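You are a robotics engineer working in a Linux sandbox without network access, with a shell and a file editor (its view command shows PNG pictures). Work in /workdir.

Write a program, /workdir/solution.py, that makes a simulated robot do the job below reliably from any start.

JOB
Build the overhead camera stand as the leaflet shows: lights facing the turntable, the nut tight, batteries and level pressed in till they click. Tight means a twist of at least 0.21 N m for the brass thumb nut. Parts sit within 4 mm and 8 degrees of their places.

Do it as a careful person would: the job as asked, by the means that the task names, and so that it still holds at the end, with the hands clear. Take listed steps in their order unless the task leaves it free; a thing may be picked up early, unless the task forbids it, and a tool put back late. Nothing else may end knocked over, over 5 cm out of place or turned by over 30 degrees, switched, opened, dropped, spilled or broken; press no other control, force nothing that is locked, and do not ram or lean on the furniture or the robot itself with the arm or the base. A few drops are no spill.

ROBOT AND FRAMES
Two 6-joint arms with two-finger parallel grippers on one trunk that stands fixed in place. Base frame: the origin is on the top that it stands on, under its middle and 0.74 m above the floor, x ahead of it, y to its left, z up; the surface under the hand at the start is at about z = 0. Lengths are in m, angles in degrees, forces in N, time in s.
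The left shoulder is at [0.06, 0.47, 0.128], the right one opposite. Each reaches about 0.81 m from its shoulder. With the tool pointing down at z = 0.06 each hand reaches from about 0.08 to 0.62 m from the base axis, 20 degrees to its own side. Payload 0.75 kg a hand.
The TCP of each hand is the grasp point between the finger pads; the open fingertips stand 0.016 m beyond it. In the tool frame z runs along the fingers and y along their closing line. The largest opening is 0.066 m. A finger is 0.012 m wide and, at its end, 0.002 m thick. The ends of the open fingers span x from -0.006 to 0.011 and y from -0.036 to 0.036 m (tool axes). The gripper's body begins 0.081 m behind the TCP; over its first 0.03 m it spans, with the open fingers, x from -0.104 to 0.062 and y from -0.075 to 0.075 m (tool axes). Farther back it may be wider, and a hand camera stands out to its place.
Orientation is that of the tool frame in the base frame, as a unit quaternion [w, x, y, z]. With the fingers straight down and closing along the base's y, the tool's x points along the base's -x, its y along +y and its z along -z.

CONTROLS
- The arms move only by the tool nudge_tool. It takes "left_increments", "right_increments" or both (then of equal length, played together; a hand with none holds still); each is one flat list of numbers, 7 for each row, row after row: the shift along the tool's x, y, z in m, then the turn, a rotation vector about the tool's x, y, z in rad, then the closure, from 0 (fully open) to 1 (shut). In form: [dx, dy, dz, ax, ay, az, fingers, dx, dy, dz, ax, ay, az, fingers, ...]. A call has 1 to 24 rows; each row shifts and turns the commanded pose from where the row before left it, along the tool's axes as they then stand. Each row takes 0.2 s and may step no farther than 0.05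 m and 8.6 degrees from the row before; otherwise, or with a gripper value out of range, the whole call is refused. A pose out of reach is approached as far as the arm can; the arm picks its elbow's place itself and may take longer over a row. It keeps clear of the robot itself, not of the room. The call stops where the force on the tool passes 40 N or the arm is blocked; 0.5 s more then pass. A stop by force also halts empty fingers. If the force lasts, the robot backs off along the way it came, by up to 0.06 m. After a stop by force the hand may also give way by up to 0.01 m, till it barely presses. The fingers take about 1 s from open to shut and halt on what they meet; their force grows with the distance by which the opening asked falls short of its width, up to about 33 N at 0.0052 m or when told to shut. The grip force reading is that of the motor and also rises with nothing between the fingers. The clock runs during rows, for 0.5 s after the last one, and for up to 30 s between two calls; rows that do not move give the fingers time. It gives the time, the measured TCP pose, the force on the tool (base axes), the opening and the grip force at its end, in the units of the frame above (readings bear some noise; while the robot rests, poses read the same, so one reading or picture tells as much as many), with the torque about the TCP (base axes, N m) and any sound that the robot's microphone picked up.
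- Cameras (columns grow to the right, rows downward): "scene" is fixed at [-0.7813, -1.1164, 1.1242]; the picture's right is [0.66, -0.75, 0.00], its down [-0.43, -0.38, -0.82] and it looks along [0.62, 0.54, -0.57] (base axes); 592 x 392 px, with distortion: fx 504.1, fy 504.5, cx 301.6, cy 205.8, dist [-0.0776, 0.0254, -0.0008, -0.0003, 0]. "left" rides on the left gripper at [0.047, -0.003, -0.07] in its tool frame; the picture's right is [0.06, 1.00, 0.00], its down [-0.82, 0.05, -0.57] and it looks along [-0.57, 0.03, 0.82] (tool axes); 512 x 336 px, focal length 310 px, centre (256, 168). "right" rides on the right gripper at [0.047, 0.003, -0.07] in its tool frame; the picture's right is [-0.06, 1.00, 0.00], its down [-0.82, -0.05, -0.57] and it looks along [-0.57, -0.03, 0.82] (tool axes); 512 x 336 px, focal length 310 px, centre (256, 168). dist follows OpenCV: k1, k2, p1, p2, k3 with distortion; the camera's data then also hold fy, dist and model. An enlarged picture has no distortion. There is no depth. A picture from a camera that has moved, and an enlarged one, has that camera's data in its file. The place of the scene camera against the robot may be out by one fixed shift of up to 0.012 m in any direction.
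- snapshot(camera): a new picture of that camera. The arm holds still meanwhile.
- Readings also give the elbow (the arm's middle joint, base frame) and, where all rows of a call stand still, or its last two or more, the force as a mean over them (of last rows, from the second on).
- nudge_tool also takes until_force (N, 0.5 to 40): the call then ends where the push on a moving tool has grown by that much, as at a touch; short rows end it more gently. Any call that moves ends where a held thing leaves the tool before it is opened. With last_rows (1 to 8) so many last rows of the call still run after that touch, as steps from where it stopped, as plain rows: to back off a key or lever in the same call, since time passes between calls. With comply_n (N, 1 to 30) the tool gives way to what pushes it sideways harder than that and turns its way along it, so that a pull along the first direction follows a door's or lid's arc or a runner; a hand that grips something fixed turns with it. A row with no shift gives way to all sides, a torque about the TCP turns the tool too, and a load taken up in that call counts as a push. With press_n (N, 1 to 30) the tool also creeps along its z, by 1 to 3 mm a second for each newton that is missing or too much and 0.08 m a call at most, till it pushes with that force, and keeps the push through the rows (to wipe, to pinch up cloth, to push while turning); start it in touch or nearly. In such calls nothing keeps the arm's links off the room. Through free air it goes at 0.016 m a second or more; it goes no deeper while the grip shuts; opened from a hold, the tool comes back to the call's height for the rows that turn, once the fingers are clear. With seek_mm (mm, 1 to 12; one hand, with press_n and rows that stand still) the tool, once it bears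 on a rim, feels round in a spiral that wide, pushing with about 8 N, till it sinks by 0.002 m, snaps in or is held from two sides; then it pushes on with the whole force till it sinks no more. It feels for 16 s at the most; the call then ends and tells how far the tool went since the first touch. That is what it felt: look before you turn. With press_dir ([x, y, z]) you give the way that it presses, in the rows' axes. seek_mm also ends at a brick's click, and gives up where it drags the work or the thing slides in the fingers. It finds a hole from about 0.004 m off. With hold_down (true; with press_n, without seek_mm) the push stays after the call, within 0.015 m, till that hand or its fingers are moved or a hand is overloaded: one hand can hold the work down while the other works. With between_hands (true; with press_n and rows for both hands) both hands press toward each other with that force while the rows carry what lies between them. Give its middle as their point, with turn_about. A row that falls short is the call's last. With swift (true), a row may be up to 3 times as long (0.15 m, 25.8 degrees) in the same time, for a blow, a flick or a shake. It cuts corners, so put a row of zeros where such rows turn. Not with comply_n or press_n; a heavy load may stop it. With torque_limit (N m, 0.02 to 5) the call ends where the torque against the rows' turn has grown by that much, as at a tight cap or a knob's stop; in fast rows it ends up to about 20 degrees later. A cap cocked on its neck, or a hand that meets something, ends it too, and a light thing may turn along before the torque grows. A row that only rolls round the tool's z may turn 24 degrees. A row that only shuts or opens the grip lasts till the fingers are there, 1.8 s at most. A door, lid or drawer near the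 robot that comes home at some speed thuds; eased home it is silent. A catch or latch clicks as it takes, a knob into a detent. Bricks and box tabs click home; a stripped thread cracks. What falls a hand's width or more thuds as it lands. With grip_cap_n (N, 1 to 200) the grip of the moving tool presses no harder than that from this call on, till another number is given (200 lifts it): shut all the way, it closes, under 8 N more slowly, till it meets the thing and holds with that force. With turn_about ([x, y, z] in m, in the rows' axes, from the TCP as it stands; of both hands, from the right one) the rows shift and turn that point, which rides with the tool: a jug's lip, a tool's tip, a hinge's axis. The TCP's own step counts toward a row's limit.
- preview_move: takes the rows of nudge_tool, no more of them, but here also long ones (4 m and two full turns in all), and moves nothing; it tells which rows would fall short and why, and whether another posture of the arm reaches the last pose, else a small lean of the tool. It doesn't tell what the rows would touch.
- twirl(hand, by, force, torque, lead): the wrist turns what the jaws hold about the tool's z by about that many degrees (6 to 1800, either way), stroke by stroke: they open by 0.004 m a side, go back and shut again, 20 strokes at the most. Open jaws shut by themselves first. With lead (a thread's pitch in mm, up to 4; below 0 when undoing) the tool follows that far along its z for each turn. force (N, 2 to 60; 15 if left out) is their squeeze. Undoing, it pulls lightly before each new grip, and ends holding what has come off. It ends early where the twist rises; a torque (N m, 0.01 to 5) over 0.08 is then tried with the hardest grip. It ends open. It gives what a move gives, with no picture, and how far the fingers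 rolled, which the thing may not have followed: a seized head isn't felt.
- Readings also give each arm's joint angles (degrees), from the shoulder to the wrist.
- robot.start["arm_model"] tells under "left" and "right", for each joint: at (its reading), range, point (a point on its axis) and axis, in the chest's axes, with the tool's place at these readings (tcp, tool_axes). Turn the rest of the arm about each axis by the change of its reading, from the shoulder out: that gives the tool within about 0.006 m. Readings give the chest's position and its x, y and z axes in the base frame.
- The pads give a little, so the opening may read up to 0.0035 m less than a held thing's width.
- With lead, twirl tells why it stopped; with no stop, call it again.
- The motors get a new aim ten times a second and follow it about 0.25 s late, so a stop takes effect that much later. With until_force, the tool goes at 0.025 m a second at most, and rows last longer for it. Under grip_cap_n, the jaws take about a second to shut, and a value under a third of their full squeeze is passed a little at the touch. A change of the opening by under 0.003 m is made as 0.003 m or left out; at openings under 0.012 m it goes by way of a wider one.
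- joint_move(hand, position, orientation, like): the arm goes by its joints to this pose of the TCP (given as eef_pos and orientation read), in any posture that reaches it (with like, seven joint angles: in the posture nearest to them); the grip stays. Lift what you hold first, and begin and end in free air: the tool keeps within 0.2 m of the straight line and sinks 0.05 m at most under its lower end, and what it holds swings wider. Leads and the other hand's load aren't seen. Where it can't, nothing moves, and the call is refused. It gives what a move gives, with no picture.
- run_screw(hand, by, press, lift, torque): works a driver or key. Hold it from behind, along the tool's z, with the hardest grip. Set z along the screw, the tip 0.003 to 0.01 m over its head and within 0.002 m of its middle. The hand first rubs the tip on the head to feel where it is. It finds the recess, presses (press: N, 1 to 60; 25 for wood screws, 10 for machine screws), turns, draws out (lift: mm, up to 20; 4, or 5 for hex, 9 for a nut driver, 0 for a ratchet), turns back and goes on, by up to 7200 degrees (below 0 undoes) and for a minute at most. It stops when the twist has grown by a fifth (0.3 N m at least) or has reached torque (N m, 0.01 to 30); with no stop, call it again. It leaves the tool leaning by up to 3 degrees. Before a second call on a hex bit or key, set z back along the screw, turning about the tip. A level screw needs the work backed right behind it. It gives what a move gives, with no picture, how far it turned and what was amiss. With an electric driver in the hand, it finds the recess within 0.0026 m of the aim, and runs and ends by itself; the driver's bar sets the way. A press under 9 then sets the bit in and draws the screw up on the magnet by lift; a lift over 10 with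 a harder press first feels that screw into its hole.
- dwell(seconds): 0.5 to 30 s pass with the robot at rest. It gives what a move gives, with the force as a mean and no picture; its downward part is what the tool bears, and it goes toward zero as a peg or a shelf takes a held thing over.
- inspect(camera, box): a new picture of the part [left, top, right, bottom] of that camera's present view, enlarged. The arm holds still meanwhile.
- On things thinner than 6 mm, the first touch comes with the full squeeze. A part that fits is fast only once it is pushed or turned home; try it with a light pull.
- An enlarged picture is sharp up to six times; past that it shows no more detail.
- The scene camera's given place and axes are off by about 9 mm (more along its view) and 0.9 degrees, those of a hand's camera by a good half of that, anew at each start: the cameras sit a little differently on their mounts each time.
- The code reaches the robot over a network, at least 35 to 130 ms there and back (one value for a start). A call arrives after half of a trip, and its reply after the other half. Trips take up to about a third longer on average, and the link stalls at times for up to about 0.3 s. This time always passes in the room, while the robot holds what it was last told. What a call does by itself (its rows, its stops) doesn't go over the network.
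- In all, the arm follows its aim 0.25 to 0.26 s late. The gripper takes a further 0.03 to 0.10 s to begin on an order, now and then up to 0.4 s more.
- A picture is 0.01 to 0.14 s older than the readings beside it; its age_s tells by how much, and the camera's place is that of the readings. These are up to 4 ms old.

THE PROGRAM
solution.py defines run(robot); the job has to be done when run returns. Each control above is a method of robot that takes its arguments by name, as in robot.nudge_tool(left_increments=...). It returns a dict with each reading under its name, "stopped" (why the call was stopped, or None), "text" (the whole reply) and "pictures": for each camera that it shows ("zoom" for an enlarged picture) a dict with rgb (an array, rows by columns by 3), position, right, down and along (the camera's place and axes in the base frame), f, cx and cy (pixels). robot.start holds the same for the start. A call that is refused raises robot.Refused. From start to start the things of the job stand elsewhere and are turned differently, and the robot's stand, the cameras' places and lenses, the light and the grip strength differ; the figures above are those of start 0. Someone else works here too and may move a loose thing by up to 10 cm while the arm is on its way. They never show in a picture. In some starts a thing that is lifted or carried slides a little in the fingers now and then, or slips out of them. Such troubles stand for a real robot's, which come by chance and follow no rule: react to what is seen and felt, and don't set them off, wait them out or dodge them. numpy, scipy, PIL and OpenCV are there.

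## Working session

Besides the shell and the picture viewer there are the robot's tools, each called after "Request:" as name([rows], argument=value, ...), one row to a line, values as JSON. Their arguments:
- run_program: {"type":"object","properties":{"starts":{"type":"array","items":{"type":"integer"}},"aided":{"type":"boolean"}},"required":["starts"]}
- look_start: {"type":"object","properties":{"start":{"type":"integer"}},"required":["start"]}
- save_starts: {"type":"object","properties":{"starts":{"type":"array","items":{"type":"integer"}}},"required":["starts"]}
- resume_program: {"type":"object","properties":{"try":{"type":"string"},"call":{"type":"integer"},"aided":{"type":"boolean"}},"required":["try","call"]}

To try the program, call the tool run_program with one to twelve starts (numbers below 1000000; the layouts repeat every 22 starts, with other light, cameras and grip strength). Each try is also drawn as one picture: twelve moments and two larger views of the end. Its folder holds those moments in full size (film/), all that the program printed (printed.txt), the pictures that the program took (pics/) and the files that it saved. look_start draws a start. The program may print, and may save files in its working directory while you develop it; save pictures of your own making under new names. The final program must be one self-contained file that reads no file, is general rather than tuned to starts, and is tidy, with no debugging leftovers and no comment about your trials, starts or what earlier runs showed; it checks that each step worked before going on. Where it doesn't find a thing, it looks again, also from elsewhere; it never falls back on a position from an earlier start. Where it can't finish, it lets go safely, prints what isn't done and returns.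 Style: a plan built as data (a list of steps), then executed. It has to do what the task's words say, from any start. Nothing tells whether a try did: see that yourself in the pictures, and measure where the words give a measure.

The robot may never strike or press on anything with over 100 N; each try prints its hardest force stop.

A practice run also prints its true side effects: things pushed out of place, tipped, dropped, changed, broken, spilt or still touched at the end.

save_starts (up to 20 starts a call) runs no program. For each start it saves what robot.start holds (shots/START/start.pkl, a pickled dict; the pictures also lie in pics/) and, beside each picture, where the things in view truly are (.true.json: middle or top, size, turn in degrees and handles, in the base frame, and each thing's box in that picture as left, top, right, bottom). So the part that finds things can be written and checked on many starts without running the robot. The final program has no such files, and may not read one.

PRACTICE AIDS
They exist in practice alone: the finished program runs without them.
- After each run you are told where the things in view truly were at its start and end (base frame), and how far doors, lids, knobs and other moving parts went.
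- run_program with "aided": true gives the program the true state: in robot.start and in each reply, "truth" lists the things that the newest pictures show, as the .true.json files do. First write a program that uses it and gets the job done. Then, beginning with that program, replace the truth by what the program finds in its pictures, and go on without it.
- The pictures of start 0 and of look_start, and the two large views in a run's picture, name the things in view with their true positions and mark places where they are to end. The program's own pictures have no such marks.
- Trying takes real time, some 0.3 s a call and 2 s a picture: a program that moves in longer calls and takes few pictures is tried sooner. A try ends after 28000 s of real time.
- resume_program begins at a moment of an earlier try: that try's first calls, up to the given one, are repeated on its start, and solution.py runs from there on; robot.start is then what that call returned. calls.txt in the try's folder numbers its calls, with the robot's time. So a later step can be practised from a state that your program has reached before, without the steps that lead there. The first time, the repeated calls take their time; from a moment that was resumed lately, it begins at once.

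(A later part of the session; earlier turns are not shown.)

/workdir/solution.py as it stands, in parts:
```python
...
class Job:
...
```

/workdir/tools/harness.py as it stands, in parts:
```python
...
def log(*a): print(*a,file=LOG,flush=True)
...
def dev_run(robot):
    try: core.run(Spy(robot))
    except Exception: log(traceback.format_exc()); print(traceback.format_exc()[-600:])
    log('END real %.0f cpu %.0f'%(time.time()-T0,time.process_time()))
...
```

Request:
run_program(starts=[142,143,144,145,146,147,148,149,150,151], aided=false)

```text
start 142: the program ran to its end; ended at 2851 s after 1607 calls; force stops 0; side effects: none; picture: runs/050_start142/film.png
truly, at the start (base frame, m): stand base middle [0.351, -0.029, 0.031], turned -94.0 degrees; turntable middle [0.334, -0.282, 0.014], turned -67.0 degrees; camera column middle [0.201, 0.333, 0.1], turned -76.0 degrees; camera arm middle [0.232, 0.198, 0.009], turned 102.0 degrees; small camera middle [0.493, -0.339, 0.025], turned -172.0 degrees; light post middle [0.147, 0.32, 0.046], turned -76.0 degrees; panel light middle [0.403, 0.356, 0.025], turned 41.0 degrees; daylight diffuser middle [0.258, -0.431, 0.038], turned -97.0 degrees; light post middle [0.254, 0.347, 0.046], turned -76.0 degrees; panel light middle [0.408, 0.223, 0.025], turned 125.0 degrees; daylight diffuser middle [0.302, -0.436, 0.038], turned -97.0 degrees; white bounce card middle [0.346, -0.441, 0.049], turned -97.0 degrees; black bounce card middle [0.389, -0.446, 0.049], turned -97.0 degrees; brass thumb nut middle [0.47, -0.242, 0.008], turned 30.0 degrees; bubble level middle [0.05, -0.23, 0.008], turned -94.0 degrees; light battery middle [0.233, 0.494, 0.007], turned -15.0 degrees
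truly, at the end (base frame, m): stand base middle [0.351, -0.029, 0.031], turned -94.0 degrees; turntable middle [0.324, -0.027, 0.025], turned 176.0 degrees; camera column middle [0.427, -0.034, 0.105], turned 176.0 degrees; camera arm middle [0.369, -0.03, 0.179], turned -94.0 degrees; small camera middle [0.321, -0.027, 0.185], turned 85.0 degrees; light post middle [0.315, -0.153, 0.051], turned 86.0 degrees; panel light middle [0.333, 0.108, 0.1], turned -4.0 degrees; daylight diffuser middle [0.332, 0.088, 0.115], turned 176.0 degrees; light post middle [0.333, 0.099, 0.051], turned 86.0 degrees; panel light middle [0.314, -0.162, 0.1], turned 176.0 degrees; daylight diffuser middle [0.315, -0.142, 0.115], turned -4.0 degrees; white bounce card middle [0.409, 0.039, 0.054], turned -59.0 degrees; black bounce card middle [0.4, -0.108, 0.053], turned -129.0 degrees; brass thumb nut middle [0.425, -0.034, 0.192], turned 136.0 degrees; bubble level middle [0.376, -0.031, 0.191], turned 23.0 degrees; light battery middle [0.334, 0.126, 0.113], turned 176.0 degrees
Trouble: the turntable is not where it was
Trouble: no free way for the right arm
The left battery clicked in.
The right battery clicked in.
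Trouble: the arm didn't stay in its seat
The nut holds a twist of 0.47 N m.
The level clicked in.
The camera lies 0.2 mm to the side of its place.
The camera stand is built.

start 143: the program ran to its end; ended at 2586 s after 1482 calls; force stops 0; side effects: none; picture: runs/050_start143/film.png
truly, at the start (base frame, m): stand base middle [0.268, 0.03, 0.031], turned -90.0 degrees; turntable middle [0.245, -0.23, 0.014], turned -97.0 degrees; camera column middle [0.291, 0.384, 0.1], turned -84.0 degrees; camera arm middle [0.089, 0.269, 0.009], turned 2.0 degrees; small camera middle [0.418, -0.253, 0.025], turned -176.0 degrees; light post middle [0.236, 0.378, 0.046], turned -84.0 degrees; panel light middle [0.172, 0.293, 0.025], turned -85.0 degrees; daylight diffuser middle [0.272, -0.425, 0.038], turned -59.0 degrees; light post middle [0.346, 0.39, 0.046], turned -84.0 degrees; panel light middle [0.423, 0.267, 0.025], turned 146.0 degrees; daylight diffuser middle [0.31, -0.402, 0.038], turned -59.0 degrees; white bounce card middle [0.348, -0.38, 0.049], turned -59.0 degrees; black bounce card middle [0.385, -0.357, 0.049], turned -59.0 degrees; brass thumb nut middle [0.037, -0.306, 0.008], turned -180.0 degrees; bubble level middle [0.092, -0.23, 0.008], turned -6.0 degrees; light battery middle [0.277, 0.248, 0.007], turned -76.0 degrees
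truly, at the end (base frame, m): stand base middle [0.267, 0.03, 0.031], turned -90.0 degrees; turntable middle [0.24, 0.031, 0.025], turned 104.0 degrees; camera column middle [0.344, 0.029, 0.105], turned -180.0 degrees; camera arm middle [0.286, 0.03, 0.179], turned -91.0 degrees; small camera middle [0.237, 0.031, 0.185], turned -91.0 degrees; panel light middle [0.24, 0.165, 0.1], turned 0.0 degrees; daylight diffuser middle [0.239, -0.086, 0.115], turned 180.0 degrees; light post middle [0.24, 0.156, 0.051], turned -90.0 degrees; panel light middle [0.24, -0.105, 0.1], turned 180.0 degrees; daylight diffuser middle [0.24, 0.146, 0.115], turned 0.0 degrees; white bounce card middle [0.319, 0.103, 0.054], turned 125.0 degrees; black bounce card middle [0.32, -0.042, 0.054], turned -124.0 degrees; brass thumb nut middle [0.342, 0.029, 0.192], turned -20.0 degrees; bubble level middle [0.292, 0.03, 0.191], turned 171.0 degrees; light battery middle [0.24, 0.184, 0.113], turned -180.0 degrees; light battery middle [0.24, -0.124, 0.113], turned 180.0 degrees
The left battery clicked in.
The right battery clicked in.
The nut holds a twist of 0.33 N m.
The level clicked in.
The camera lies 1.1 mm to the side of its place.
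The camera stand is built.

start 144: the program ran to its end; ended at 2584 s after 1435 calls; force stops 0; side effects: none; picture: runs/050_start144/film.png
truly, at the start (base frame, m): stand base middle [0.308, -0.018, 0.031], turned -93.0 degrees; turntable middle [0.278, -0.264, 0.014], turned 118.0 degrees; camera column middle [0.44, 0.426, 0.1], turned -120.0 degrees; camera arm middle [0.301, 0.192, 0.009], turned -91.0 degrees; small camera middle [0.525, -0.345, 0.025], turned -64.0 degrees; light post middle [0.392, 0.454, 0.046], turned -120.0 degrees; panel light middle [0.277, 0.328, 0.025], turned 36.0 degrees; daylight diffuser middle [0.242, -0.397, 0.038], turned -125.0 degrees; light post middle [0.488, 0.399, 0.046], turned -120.0 degrees; panel light middle [0.062, 0.279, 0.025], turned 156.0 degrees; black bounce card middle [0.35, -0.472, 0.049], turned -125.0 degrees; brass thumb nut middle [0.548, -0.207, 0.008], turned -131.0 degrees; light battery middle [0.358, 0.272, 0.007], turned -172.0 degrees; light battery middle [0.092, -0.032, 0.007], turned 105.0 degrees; camera stand leaflet middle [0.59, 0.102, 0.133], turned -102.0 degrees; post block middle [0.44, 0.426, 0.015], turned -30.0 degrees
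truly, at the end (base frame, m): stand base middle [0.308, -0.018, 0.031], turned -93.0 degrees; turntable middle [0.28, -0.017, 0.025], turned -86.0 degrees; camera column middle [0.384, -0.022, 0.105], turned 87.0 degrees; camera arm middle [0.326, -0.02, 0.179], turned -93.0 degrees; small camera middle [0.278, -0.018, 0.185], turned 87.0 degrees; panel light middle [0.286, 0.119, 0.1], turned -3.0 degrees; daylight diffuser middle [0.285, 0.099, 0.115], turned -3.0 degrees; panel light middle [0.274, -0.152, 0.1], turned 177.0 degrees; daylight diffuser middle [0.275, -0.132, 0.115], turned -3.0 degrees; white bounce card middle [0.363, 0.052, 0.054], turned 122.0 degrees; black bounce card middle [0.356, -0.093, 0.054], turned -127.0 degrees; brass thumb nut middle [0.382, -0.023, 0.192], turned -129.0 degrees; bubble level middle [0.332, -0.021, 0.191], turned 107.0 degrees; light battery middle [0.287, 0.137, 0.113], turned 178.0 degrees; light battery middle [0.274, -0.17, 0.113], turned 177.0 degrees; card block middle [0.296, -0.437, 0.014], turned -125.0 degrees
The left battery clicked in.
The right battery clicked in.
The nut holds a twist of 0.34 N m.
The level clicked in.
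The camera lies 0.9 mm to the side of its place.
The camera stand is built.

start 145: the program ran to its end; ended at 2676 s after 1564 calls; force stops 0; side effects: none; picture: runs/050_start145/film.png
truly, at the start (base frame, m): stand base middle [0.386, -0.095, 0.031], turned -88.0 degrees; turntable middle [0.047, -0.215, 0.014], turned -152.0 degrees; camera column middle [0.347, 0.278, 0.1], turned -84.0 degrees; camera arm middle [0.564, 0.209, 0.009], turned 148.0 degrees; small camera middle [0.463, -0.302, 0.025], turned -90.0 degrees; light post middle [0.292, 0.272, 0.046], turned -84.0 degrees; panel light middle [0.173, 0.335, 0.025], turned -42.0 degrees; daylight diffuser middle [0.276, -0.332, 0.038], turned -126.0 degrees; light post middle [0.402, 0.283, 0.046], turned -84.0 degrees; panel light middle [0.367, 0.183, 0.025], turned 125.0 degrees; daylight diffuser middle [0.311, -0.358, 0.038], turned -126.0 degrees; white bounce card middle [0.347, -0.385, 0.049], turned -126.0 degrees; black bounce card middle [0.382, -0.411, 0.049], turned -126.0 degrees; brass thumb nut middle [0.508, -0.492, 0.008], turned -3.0 degrees; bubble level middle [0.363, -0.578, 0.008], turned -132.0 degrees; light battery middle [0.464, 0.388, 0.007], turned -171.0 degrees
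truly, at the end (base frame, m): stand base middle [0.386, -0.095, 0.031], turned -88.0 degrees; turntable middle [0.358, -0.096, 0.025], turned -102.0 degrees; camera column middle [0.462, -0.093, 0.105], turned -88.0 degrees; camera arm middle [0.404, -0.095, 0.179], turned -89.0 degrees; small camera middle [0.355, -0.096, 0.185], turned -89.0 degrees; light post middle [0.362, -0.222, 0.051], turned -178.0 degrees; panel light middle [0.355, 0.039, 0.1], turned 2.0 degrees; daylight diffuser middle [0.355, 0.019, 0.115], turned -178.0 degrees; light post middle [0.355, 0.03, 0.051], turned 2.0 degrees; panel light middle [0.363, -0.231, 0.1], turned -178.0 degrees; daylight diffuser middle [0.362, -0.212, 0.115], turned 2.0 degrees; white bounce card middle [0.44, -0.02, 0.053], turned 127.0 degrees; black bounce card middle [0.443, -0.168, 0.053], turned -123.0 degrees; brass thumb nut middle [0.461, -0.094, 0.192], turned -95.0 degrees; bubble level middle [0.411, -0.095, 0.191], turned 155.0 degrees; light battery middle [0.354, 0.058, 0.113], turned -179.0 degrees
The left battery clicked in.
The right battery clicked in.
The nut holds a twist of 0.34 N m.
The level clicked in.
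The camera lies 0.2 mm to the side of its place.
The camera stand is built.

start 146: the program ran to its end; ended at 2736 s after 1540 calls; force stops 0; side effects: none; picture: runs/050_start146/film.png
truly, at the start (base frame, m): stand base middle [0.302, -0.01, 0.031], turned -93.0 degrees; turntable middle [0.253, -0.248, 0.014], turned 5.0 degrees; camera column middle [0.328, 0.427, 0.1], turned -96.0 degrees; camera arm middle [0.298, 0.195, 0.009], turned -90.0 degrees; small camera middle [0.474, -0.108, 0.025], turned 78.0 degrees; light post middle [0.274, 0.433, 0.046], turned -96.0 degrees; panel light middle [0.468, 0.073, 0.025], turned -80.0 degrees; daylight diffuser middle [0.372, -0.309, 0.038], turned -116.0 degrees; light post middle [0.383, 0.421, 0.046], turned -96.0 degrees; panel light middle [0.425, 0.249, 0.025], turned -70.0 degrees; daylight diffuser middle [0.411, -0.329, 0.038], turned -116.0 degrees; white bounce card middle [0.451, -0.348, 0.049], turned -116.0 degrees; black bounce card middle [0.49, -0.368, 0.049], turned -116.0 degrees; brass thumb nut middle [0.243, -0.403, 0.008], turned -180.0 degrees; bubble level middle [0.462, -0.237, 0.008], turned -73.0 degrees; light battery middle [0.11, 0.279, 0.007], turned -29.0 degrees
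truly, at the end (base frame, m): stand base middle [0.302, -0.01, 0.031], turned -93.0 degrees; turntable middle [0.275, -0.008, 0.025], turned 158.0 degrees; camera column middle [0.378, -0.014, 0.105], turned -93.0 degrees; camera arm middle [0.32, -0.011, 0.179], turned -94.0 degrees; small camera middle [0.272, -0.009, 0.185], turned 87.0 degrees; panel light middle [0.268, -0.143, 0.1], turned 177.0 degrees; daylight diffuser middle [0.282, 0.107, 0.115], turned 177.0 degrees; panel light middle [0.282, 0.127, 0.1], turned -3.0 degrees; daylight diffuser middle [0.27, -0.124, 0.115], turned 177.0 degrees; white bounce card middle [0.355, 0.058, 0.053], turned -58.0 degrees; black bounce card middle [0.348, -0.082, 0.053], turned 52.0 degrees; brass thumb nut middle [0.377, -0.015, 0.192], turned 65.0 degrees; bubble level middle [0.327, -0.012, 0.191], turned -120.0 degrees; light battery middle [0.267, -0.162, 0.113], turned -3.0 degrees; light battery middle [0.283, 0.145, 0.113], turned 177.0 degrees; post block middle [0.328, 0.426, 0.015], turned -6.0 degrees
The left battery clicked in.
The right battery clicked in.
The nut holds a twist of 0.44 N m.
The level clicked in.
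The camera lies 0.1 mm to the side of its place.
The camera stand is built.

start 147: the program ran to its end; ended at 2666 s after 1477 calls; force stops 0; side effects: none; picture: runs/050_start147/film.png
truly, at the start (base frame, m): stand base middle [0.267, 0.122, 0.031], turned 4.0 degrees; turntable middle [0.289, -0.128, 0.014], turned 73.0 degrees; camera column middle [0.361, 0.495, 0.1], turned -74.0 degrees; camera arm middle [0.42, 0.304, 0.009], turned -109.0 degrees; small camera middle [0.124, -0.124, 0.025], turned 161.0 degrees; light post middle [0.308, 0.48, 0.046], turned -74.0 degrees; panel light middle [0.208, 0.541, 0.025], turned -126.0 degrees; light post middle [0.413, 0.51, 0.046], turned -74.0 degrees; panel light middle [0.231, 0.293, 0.025], turned 49.0 degrees; daylight diffuser middle [0.239, -0.323, 0.038], turned -110.0 degrees; white bounce card middle [0.281, -0.338, 0.049], turned -110.0 degrees; black bounce card middle [0.322, -0.353, 0.049], turned -110.0 degrees; brass thumb nut middle [0.189, -0.032, 0.008], turned 4.0 degrees; bubble level middle [0.462, -0.395, 0.008], turned 113.0 degrees; light battery middle [0.406, 0.631, 0.007], turned 145.0 degrees; card block middle [0.26, -0.33, 0.014], turned -110.0 degrees
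truly, at the end (base frame, m): stand base middle [0.267, 0.122, 0.031], turned 4.0 degrees; turntable middle [0.269, 0.095, 0.025], turned -99.0 degrees; camera column middle [0.262, 0.198, 0.105], turned -176.0 degrees; camera arm middle [0.266, 0.14, 0.179], turned 3.0 degrees; small camera middle [0.269, 0.092, 0.185], turned -176.0 degrees; light post middle [0.143, 0.086, 0.051], turned -86.0 degrees; panel light middle [0.404, 0.103, 0.1], turned -86.0 degrees; daylight diffuser middle [0.384, 0.101, 0.115], turned 94.0 degrees; light post middle [0.395, 0.102, 0.051], turned 94.0 degrees; panel light middle [0.134, 0.085, 0.1], turned 94.0 degrees; daylight diffuser middle [0.153, 0.086, 0.115], turned 94.0 degrees; white bounce card middle [0.189, 0.172, 0.053], turned 39.0 degrees; black bounce card middle [0.336, 0.178, 0.054], turned -31.0 degrees; brass thumb nut middle [0.263, 0.196, 0.192], turned -76.0 degrees; bubble level middle [0.266, 0.147, 0.191], turned 49.0 degrees; light battery middle [0.115, 0.084, 0.113], turned -87.0 degrees
Trouble: the left arm was stopped (out of reach)
Trouble: the left arm was stopped (out of reach)
The left battery clicked in.
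Trouble: the light battery is not where it was
Trouble: the left arm was stopped (stopped in row 6 (left hand): the force on the tool changed by as much as was asked; the commanded pose now lies on the row's line, as far along as the tool got)
The right battery clicked in.
The nut holds a twist of 0.41 N m.
The level clicked in.
The camera lies 0.0 mm to the side of its place.
The camera stand is built.

start 148: the program ran to its end; ended at 235 s after 129 calls; force stops 0; side effects: none; picture: runs/050_start148/film.png
truly, at the start (base frame, m): stand base middle [0.281, 0.116, 0.031], turned -94.0 degrees; turntable middle [0.101, -0.146, 0.014], turned 85.0 degrees; camera column middle [0.364, 0.57, 0.1], turned -57.0 degrees; camera arm middle [0.268, 0.354, 0.009], turned -87.0 degrees; small camera middle [0.349, -0.112, 0.025], turned 173.0 degrees; light post middle [0.318, 0.539, 0.046], turned -57.0 degrees; panel light middle [0.225, 0.487, 0.025], turned 140.0 degrees; daylight diffuser middle [0.231, -0.244, 0.038], turned -92.0 degrees; light post middle [0.41, 0.6, 0.046], turned -57.0 degrees; panel light middle [0.104, 0.329, 0.025], turned 80.0 degrees; daylight diffuser middle [0.275, -0.246, 0.038], turned -92.0 degrees; white bounce card middle [0.319, -0.248, 0.049], turned -92.0 degrees; black bounce card middle [0.363, -0.249, 0.049], turned -92.0 degrees; brass thumb nut middle [0.092, -0.288, 0.008], turned 87.0 degrees; bubble level middle [0.113, 0.225, 0.008], turned -124.0 degrees; light battery middle [0.057, 0.607, 0.007], turned -123.0 degrees
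truly, at the end (base frame, m): stand base middle [0.281, 0.116, 0.031], turned -94.0 degrees; turntable middle [0.101, -0.146, 0.014], turned 85.0 degrees; camera column middle [0.364, 0.57, 0.1], turned -57.0 degrees; camera arm middle [0.268, 0.354, 0.009], turned -87.0 degrees; small camera middle [0.349, -0.112, 0.025], turned 173.0 degrees; light post middle [0.318, 0.539, 0.046], turned -57.0 degrees; panel light middle [0.225, 0.487, 0.025], turned 140.0 degrees; daylight diffuser middle [0.231, -0.244, 0.038], turned -92.0 degrees; light post middle [0.41, 0.6, 0.046], turned -57.0 degrees; panel light middle [0.104, 0.329, 0.025], turned 80.0 degrees; daylight diffuser middle [0.275, -0.246, 0.038], turned -92.0 degrees; white bounce card middle [0.319, -0.248, 0.049], turned -92.0 degrees; black bounce card middle [0.363, -0.249, 0.049], turned -92.0 degrees; brass thumb nut middle [0.092, -0.288, 0.008], turned 87.0 degrees; bubble level middle [0.113, 0.225, 0.008], turned -124.0 degrees; light battery middle [0.057, 0.607, 0.007], turned -123.0 degrees
Giving up: the light battery is nowhere to be seen
Not done: turntable, white card, black card, left post, right post, left light, right light, left diffuser, right diffuser, left battery, right battery, column, arm, nut, camera, level, centring the camera

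start 149: the program ran to its end; ended at 2562 s after 1444 calls; force stops 0; side effects: none; picture: runs/050_start149/film.png
truly, at the start (base frame, m): stand base middle [0.318, 0.08, 0.031], turned -90.0 degrees; turntable middle [0.244, -0.158, 0.014], turned 16.0 degrees; camera column middle [0.264, 0.541, 0.1], turned -79.0 degrees; camera arm middle [0.24, 0.336, 0.009], turned -94.0 degrees; small camera middle [0.415, -0.17, 0.025], turned 91.0 degrees; light post middle [0.21, 0.53, 0.046], turned -79.0 degrees; panel light middle [0.517, 0.375, 0.025], turned 107.0 degrees; daylight diffuser middle [0.244, -0.295, 0.038], turned -96.0 degrees; light post middle [0.318, 0.552, 0.046], turned -79.0 degrees; panel light middle [0.384, 0.282, 0.025], turned -165.0 degrees; daylight diffuser middle [0.288, -0.299, 0.038], turned -96.0 degrees; white bounce card middle [0.332, -0.304, 0.049], turned -96.0 degrees; black bounce card middle [0.376, -0.309, 0.049], turned -96.0 degrees; brass thumb nut middle [0.401, -0.425, 0.008], turned -107.0 degrees; bubble level middle [0.096, -0.193, 0.008], turned -25.0 degrees; light battery middle [0.281, 0.423, 0.007], turned -66.0 degrees
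truly, at the end (base frame, m): stand base middle [0.318, 0.08, 0.031], turned -90.0 degrees; turntable middle [0.29, 0.081, 0.025], turned -152.0 degrees; camera column middle [0.394, 0.08, 0.105], turned 180.0 degrees; camera arm middle [0.336, 0.08, 0.179], turned -90.0 degrees; small camera middle [0.288, 0.081, 0.185], turned 90.0 degrees; panel light middle [0.29, 0.215, 0.1], turned 0.0 degrees; daylight diffuser middle [0.291, 0.196, 0.115], turned 180.0 degrees; light post middle [0.29, 0.206, 0.051], turned -90.0 degrees; panel light middle [0.291, -0.055, 0.1], turned 180.0 degrees; daylight diffuser middle [0.291, -0.036, 0.115], turned 0.0 degrees; white bounce card middle [0.371, 0.152, 0.054], turned -55.0 degrees; black bounce card middle [0.374, 0.006, 0.053], turned -125.0 degrees; brass thumb nut middle [0.392, 0.08, 0.192], turned 37.0 degrees; bubble level middle [0.343, 0.08, 0.191], turned -10.0 degrees; light battery middle [0.291, 0.234, 0.113], turned -180.0 degrees; light battery middle [0.291, -0.074, 0.113], turned -180.0 degrees
The left battery clicked in.
The right battery clicked in.
Trouble: the nut doesn't come tight
The nut holds a twist of 0.39 N m.
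The level clicked in.
The camera lies 0.8 mm to the side of its place.
The camera stand is built.

start 150: the program ran to its end; ended at 2580 s after 1396 calls; force stops 0; side effects: none; picture: runs/050_start150/film.png
truly, at the start (base frame, m): stand base middle [0.303, -0.113, 0.031], turned -86.0 degrees; turntable middle [0.233, -0.375, 0.014], turned -63.0 degrees; camera column middle [0.322, 0.247, 0.1], turned -92.0 degrees; camera arm middle [0.468, -0.036, 0.009], turned 2.0 degrees; small camera middle [0.39, -0.423, 0.025], turned 133.0 degrees; light post middle [0.267, 0.249, 0.046], turned -92.0 degrees; panel light middle [0.131, 0.208, 0.025], turned 129.0 degrees; daylight diffuser middle [0.203, -0.526, 0.038], turned -102.0 degrees; light post middle [0.377, 0.245, 0.046], turned -92.0 degrees; panel light middle [0.506, 0.133, 0.025], turned 133.0 degrees; daylight diffuser middle [0.246, -0.535, 0.038], turned -102.0 degrees; white bounce card middle [0.289, -0.544, 0.049], turned -102.0 degrees; black bounce card middle [0.332, -0.553, 0.049], turned -102.0 degrees; brass thumb nut middle [0.52, -0.48, 0.008], turned 45.0 degrees; bubble level middle [0.064, -0.172, 0.008], turned -104.0 degrees; light battery middle [0.51, 0.266, 0.007], turned -160.0 degrees
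truly, at the end (base frame, m): stand base middle [0.303, -0.113, 0.031], turned -86.0 degrees; turntable middle [0.275, -0.115, 0.025], turned -50.0 degrees; camera column middle [0.379, -0.109, 0.105], turned -86.0 degrees; camera arm middle [0.321, -0.113, 0.179], turned -87.0 degrees; small camera middle [0.273, -0.115, 0.185], turned 93.0 degrees; light post middle [0.267, 0.011, 0.051], turned -86.0 degrees; panel light middle [0.266, 0.02, 0.1], turned 4.0 degrees; daylight diffuser middle [0.267, 0.0, 0.115], turned -176.0 degrees; light post middle [0.285, -0.241, 0.051], turned -86.0 degrees; panel light middle [0.285, -0.25, 0.1], turned -176.0 degrees; daylight diffuser middle [0.284, -0.23, 0.115], turned -176.0 degrees; white bounce card middle [0.348, -0.04, 0.053], turned -51.0 degrees; black bounce card middle [0.36, -0.182, 0.054], turned 59.0 degrees; brass thumb nut middle [0.378, -0.11, 0.192], turned 165.0 degrees; bubble level middle [0.328, -0.113, 0.191], turned 110.0 degrees; light battery middle [0.287, -0.268, 0.113], turned 4.0 degrees
Trouble: the panel light is not where it was
The left battery clicked in.
The right battery clicked in.
The nut holds a twist of 0.31 N m.
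The level clicked in.
The camera lies 0.3 mm to the side of its place.
The camera stand is built.

start 151: the program ran to its end; ended at 2488 s after 1362 calls; force stops 0; side effects: none; picture: runs/050_start151/film.png
truly, at the start (base frame, m): stand base middle [0.321, -0.117, 0.031], turned 91.0 degrees; turntable middle [0.276, -0.38, 0.014], turned -82.0 degrees; camera column middle [0.259, 0.336, 0.1], turned -73.0 degrees; camera arm middle [0.293, 0.123, 0.009], turned -71.0 degrees; small camera middle [0.412, -0.325, 0.025], turned -111.0 degrees; light post middle [0.206, 0.32, 0.046], turned -73.0 degrees; panel light middle [0.487, 0.179, 0.025], turned -103.0 degrees; daylight diffuser middle [0.242, -0.545, 0.038], turned -87.0 degrees; light post middle [0.311, 0.352, 0.046], turned -73.0 degrees; panel light middle [0.56, 0.259, 0.025], turned -172.0 degrees; daylight diffuser middle [0.286, -0.543, 0.038], turned -87.0 degrees; white bounce card middle [0.329, -0.54, 0.049], turned -87.0 degrees; black bounce card middle [0.373, -0.537, 0.049], turned -87.0 degrees; brass thumb nut middle [0.497, -0.456, 0.008], turned 6.0 degrees; light battery middle [0.117, -0.054, 0.007], turned 46.0 degrees; light battery middle [0.479, 0.031, 0.007], turned 55.0 degrees
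truly, at the end (base frame, m): stand base middle [0.321, -0.117, 0.031], turned 91.0 degrees; turntable middle [0.348, -0.117, 0.025], turned 25.0 degrees; camera column middle [0.244, -0.119, 0.105], turned -89.0 degrees; camera arm middle [0.302, -0.119, 0.179], turned 90.0 degrees; small camera middle [0.35, -0.118, 0.185], turned -89.0 degrees; light post middle [0.35, -0.242, 0.051], turned 1.0 degrees; panel light middle [0.351, -0.252, 0.1], turned -179.0 degrees; daylight diffuser middle [0.351, -0.232, 0.115], turned -179.0 degrees; light post middle [0.346, 0.01, 0.051], turned 91.0 degrees; panel light middle [0.346, 0.019, 0.1], turned 1.0 degrees; daylight diffuser middle [0.346, -0.001, 0.115], turned -179.0 degrees; white bounce card middle [0.27, -0.19, 0.054], turned -54.0 degrees; black bounce card middle [0.264, -0.044, 0.053], turned 56.0 degrees; brass thumb nut middle [0.246, -0.119, 0.192], turned -81.0 degrees; bubble level middle [0.296, -0.119, 0.191], turned 43.0 degrees; light battery middle [0.351, -0.27, 0.113], turned -179.0 degrees
The left battery clicked in.
The right battery clicked in.
The nut holds a twist of 0.34 N m.
The level clicked in.
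The camera lies 1.3 mm to the side of its place.
The camera stand is built.
```

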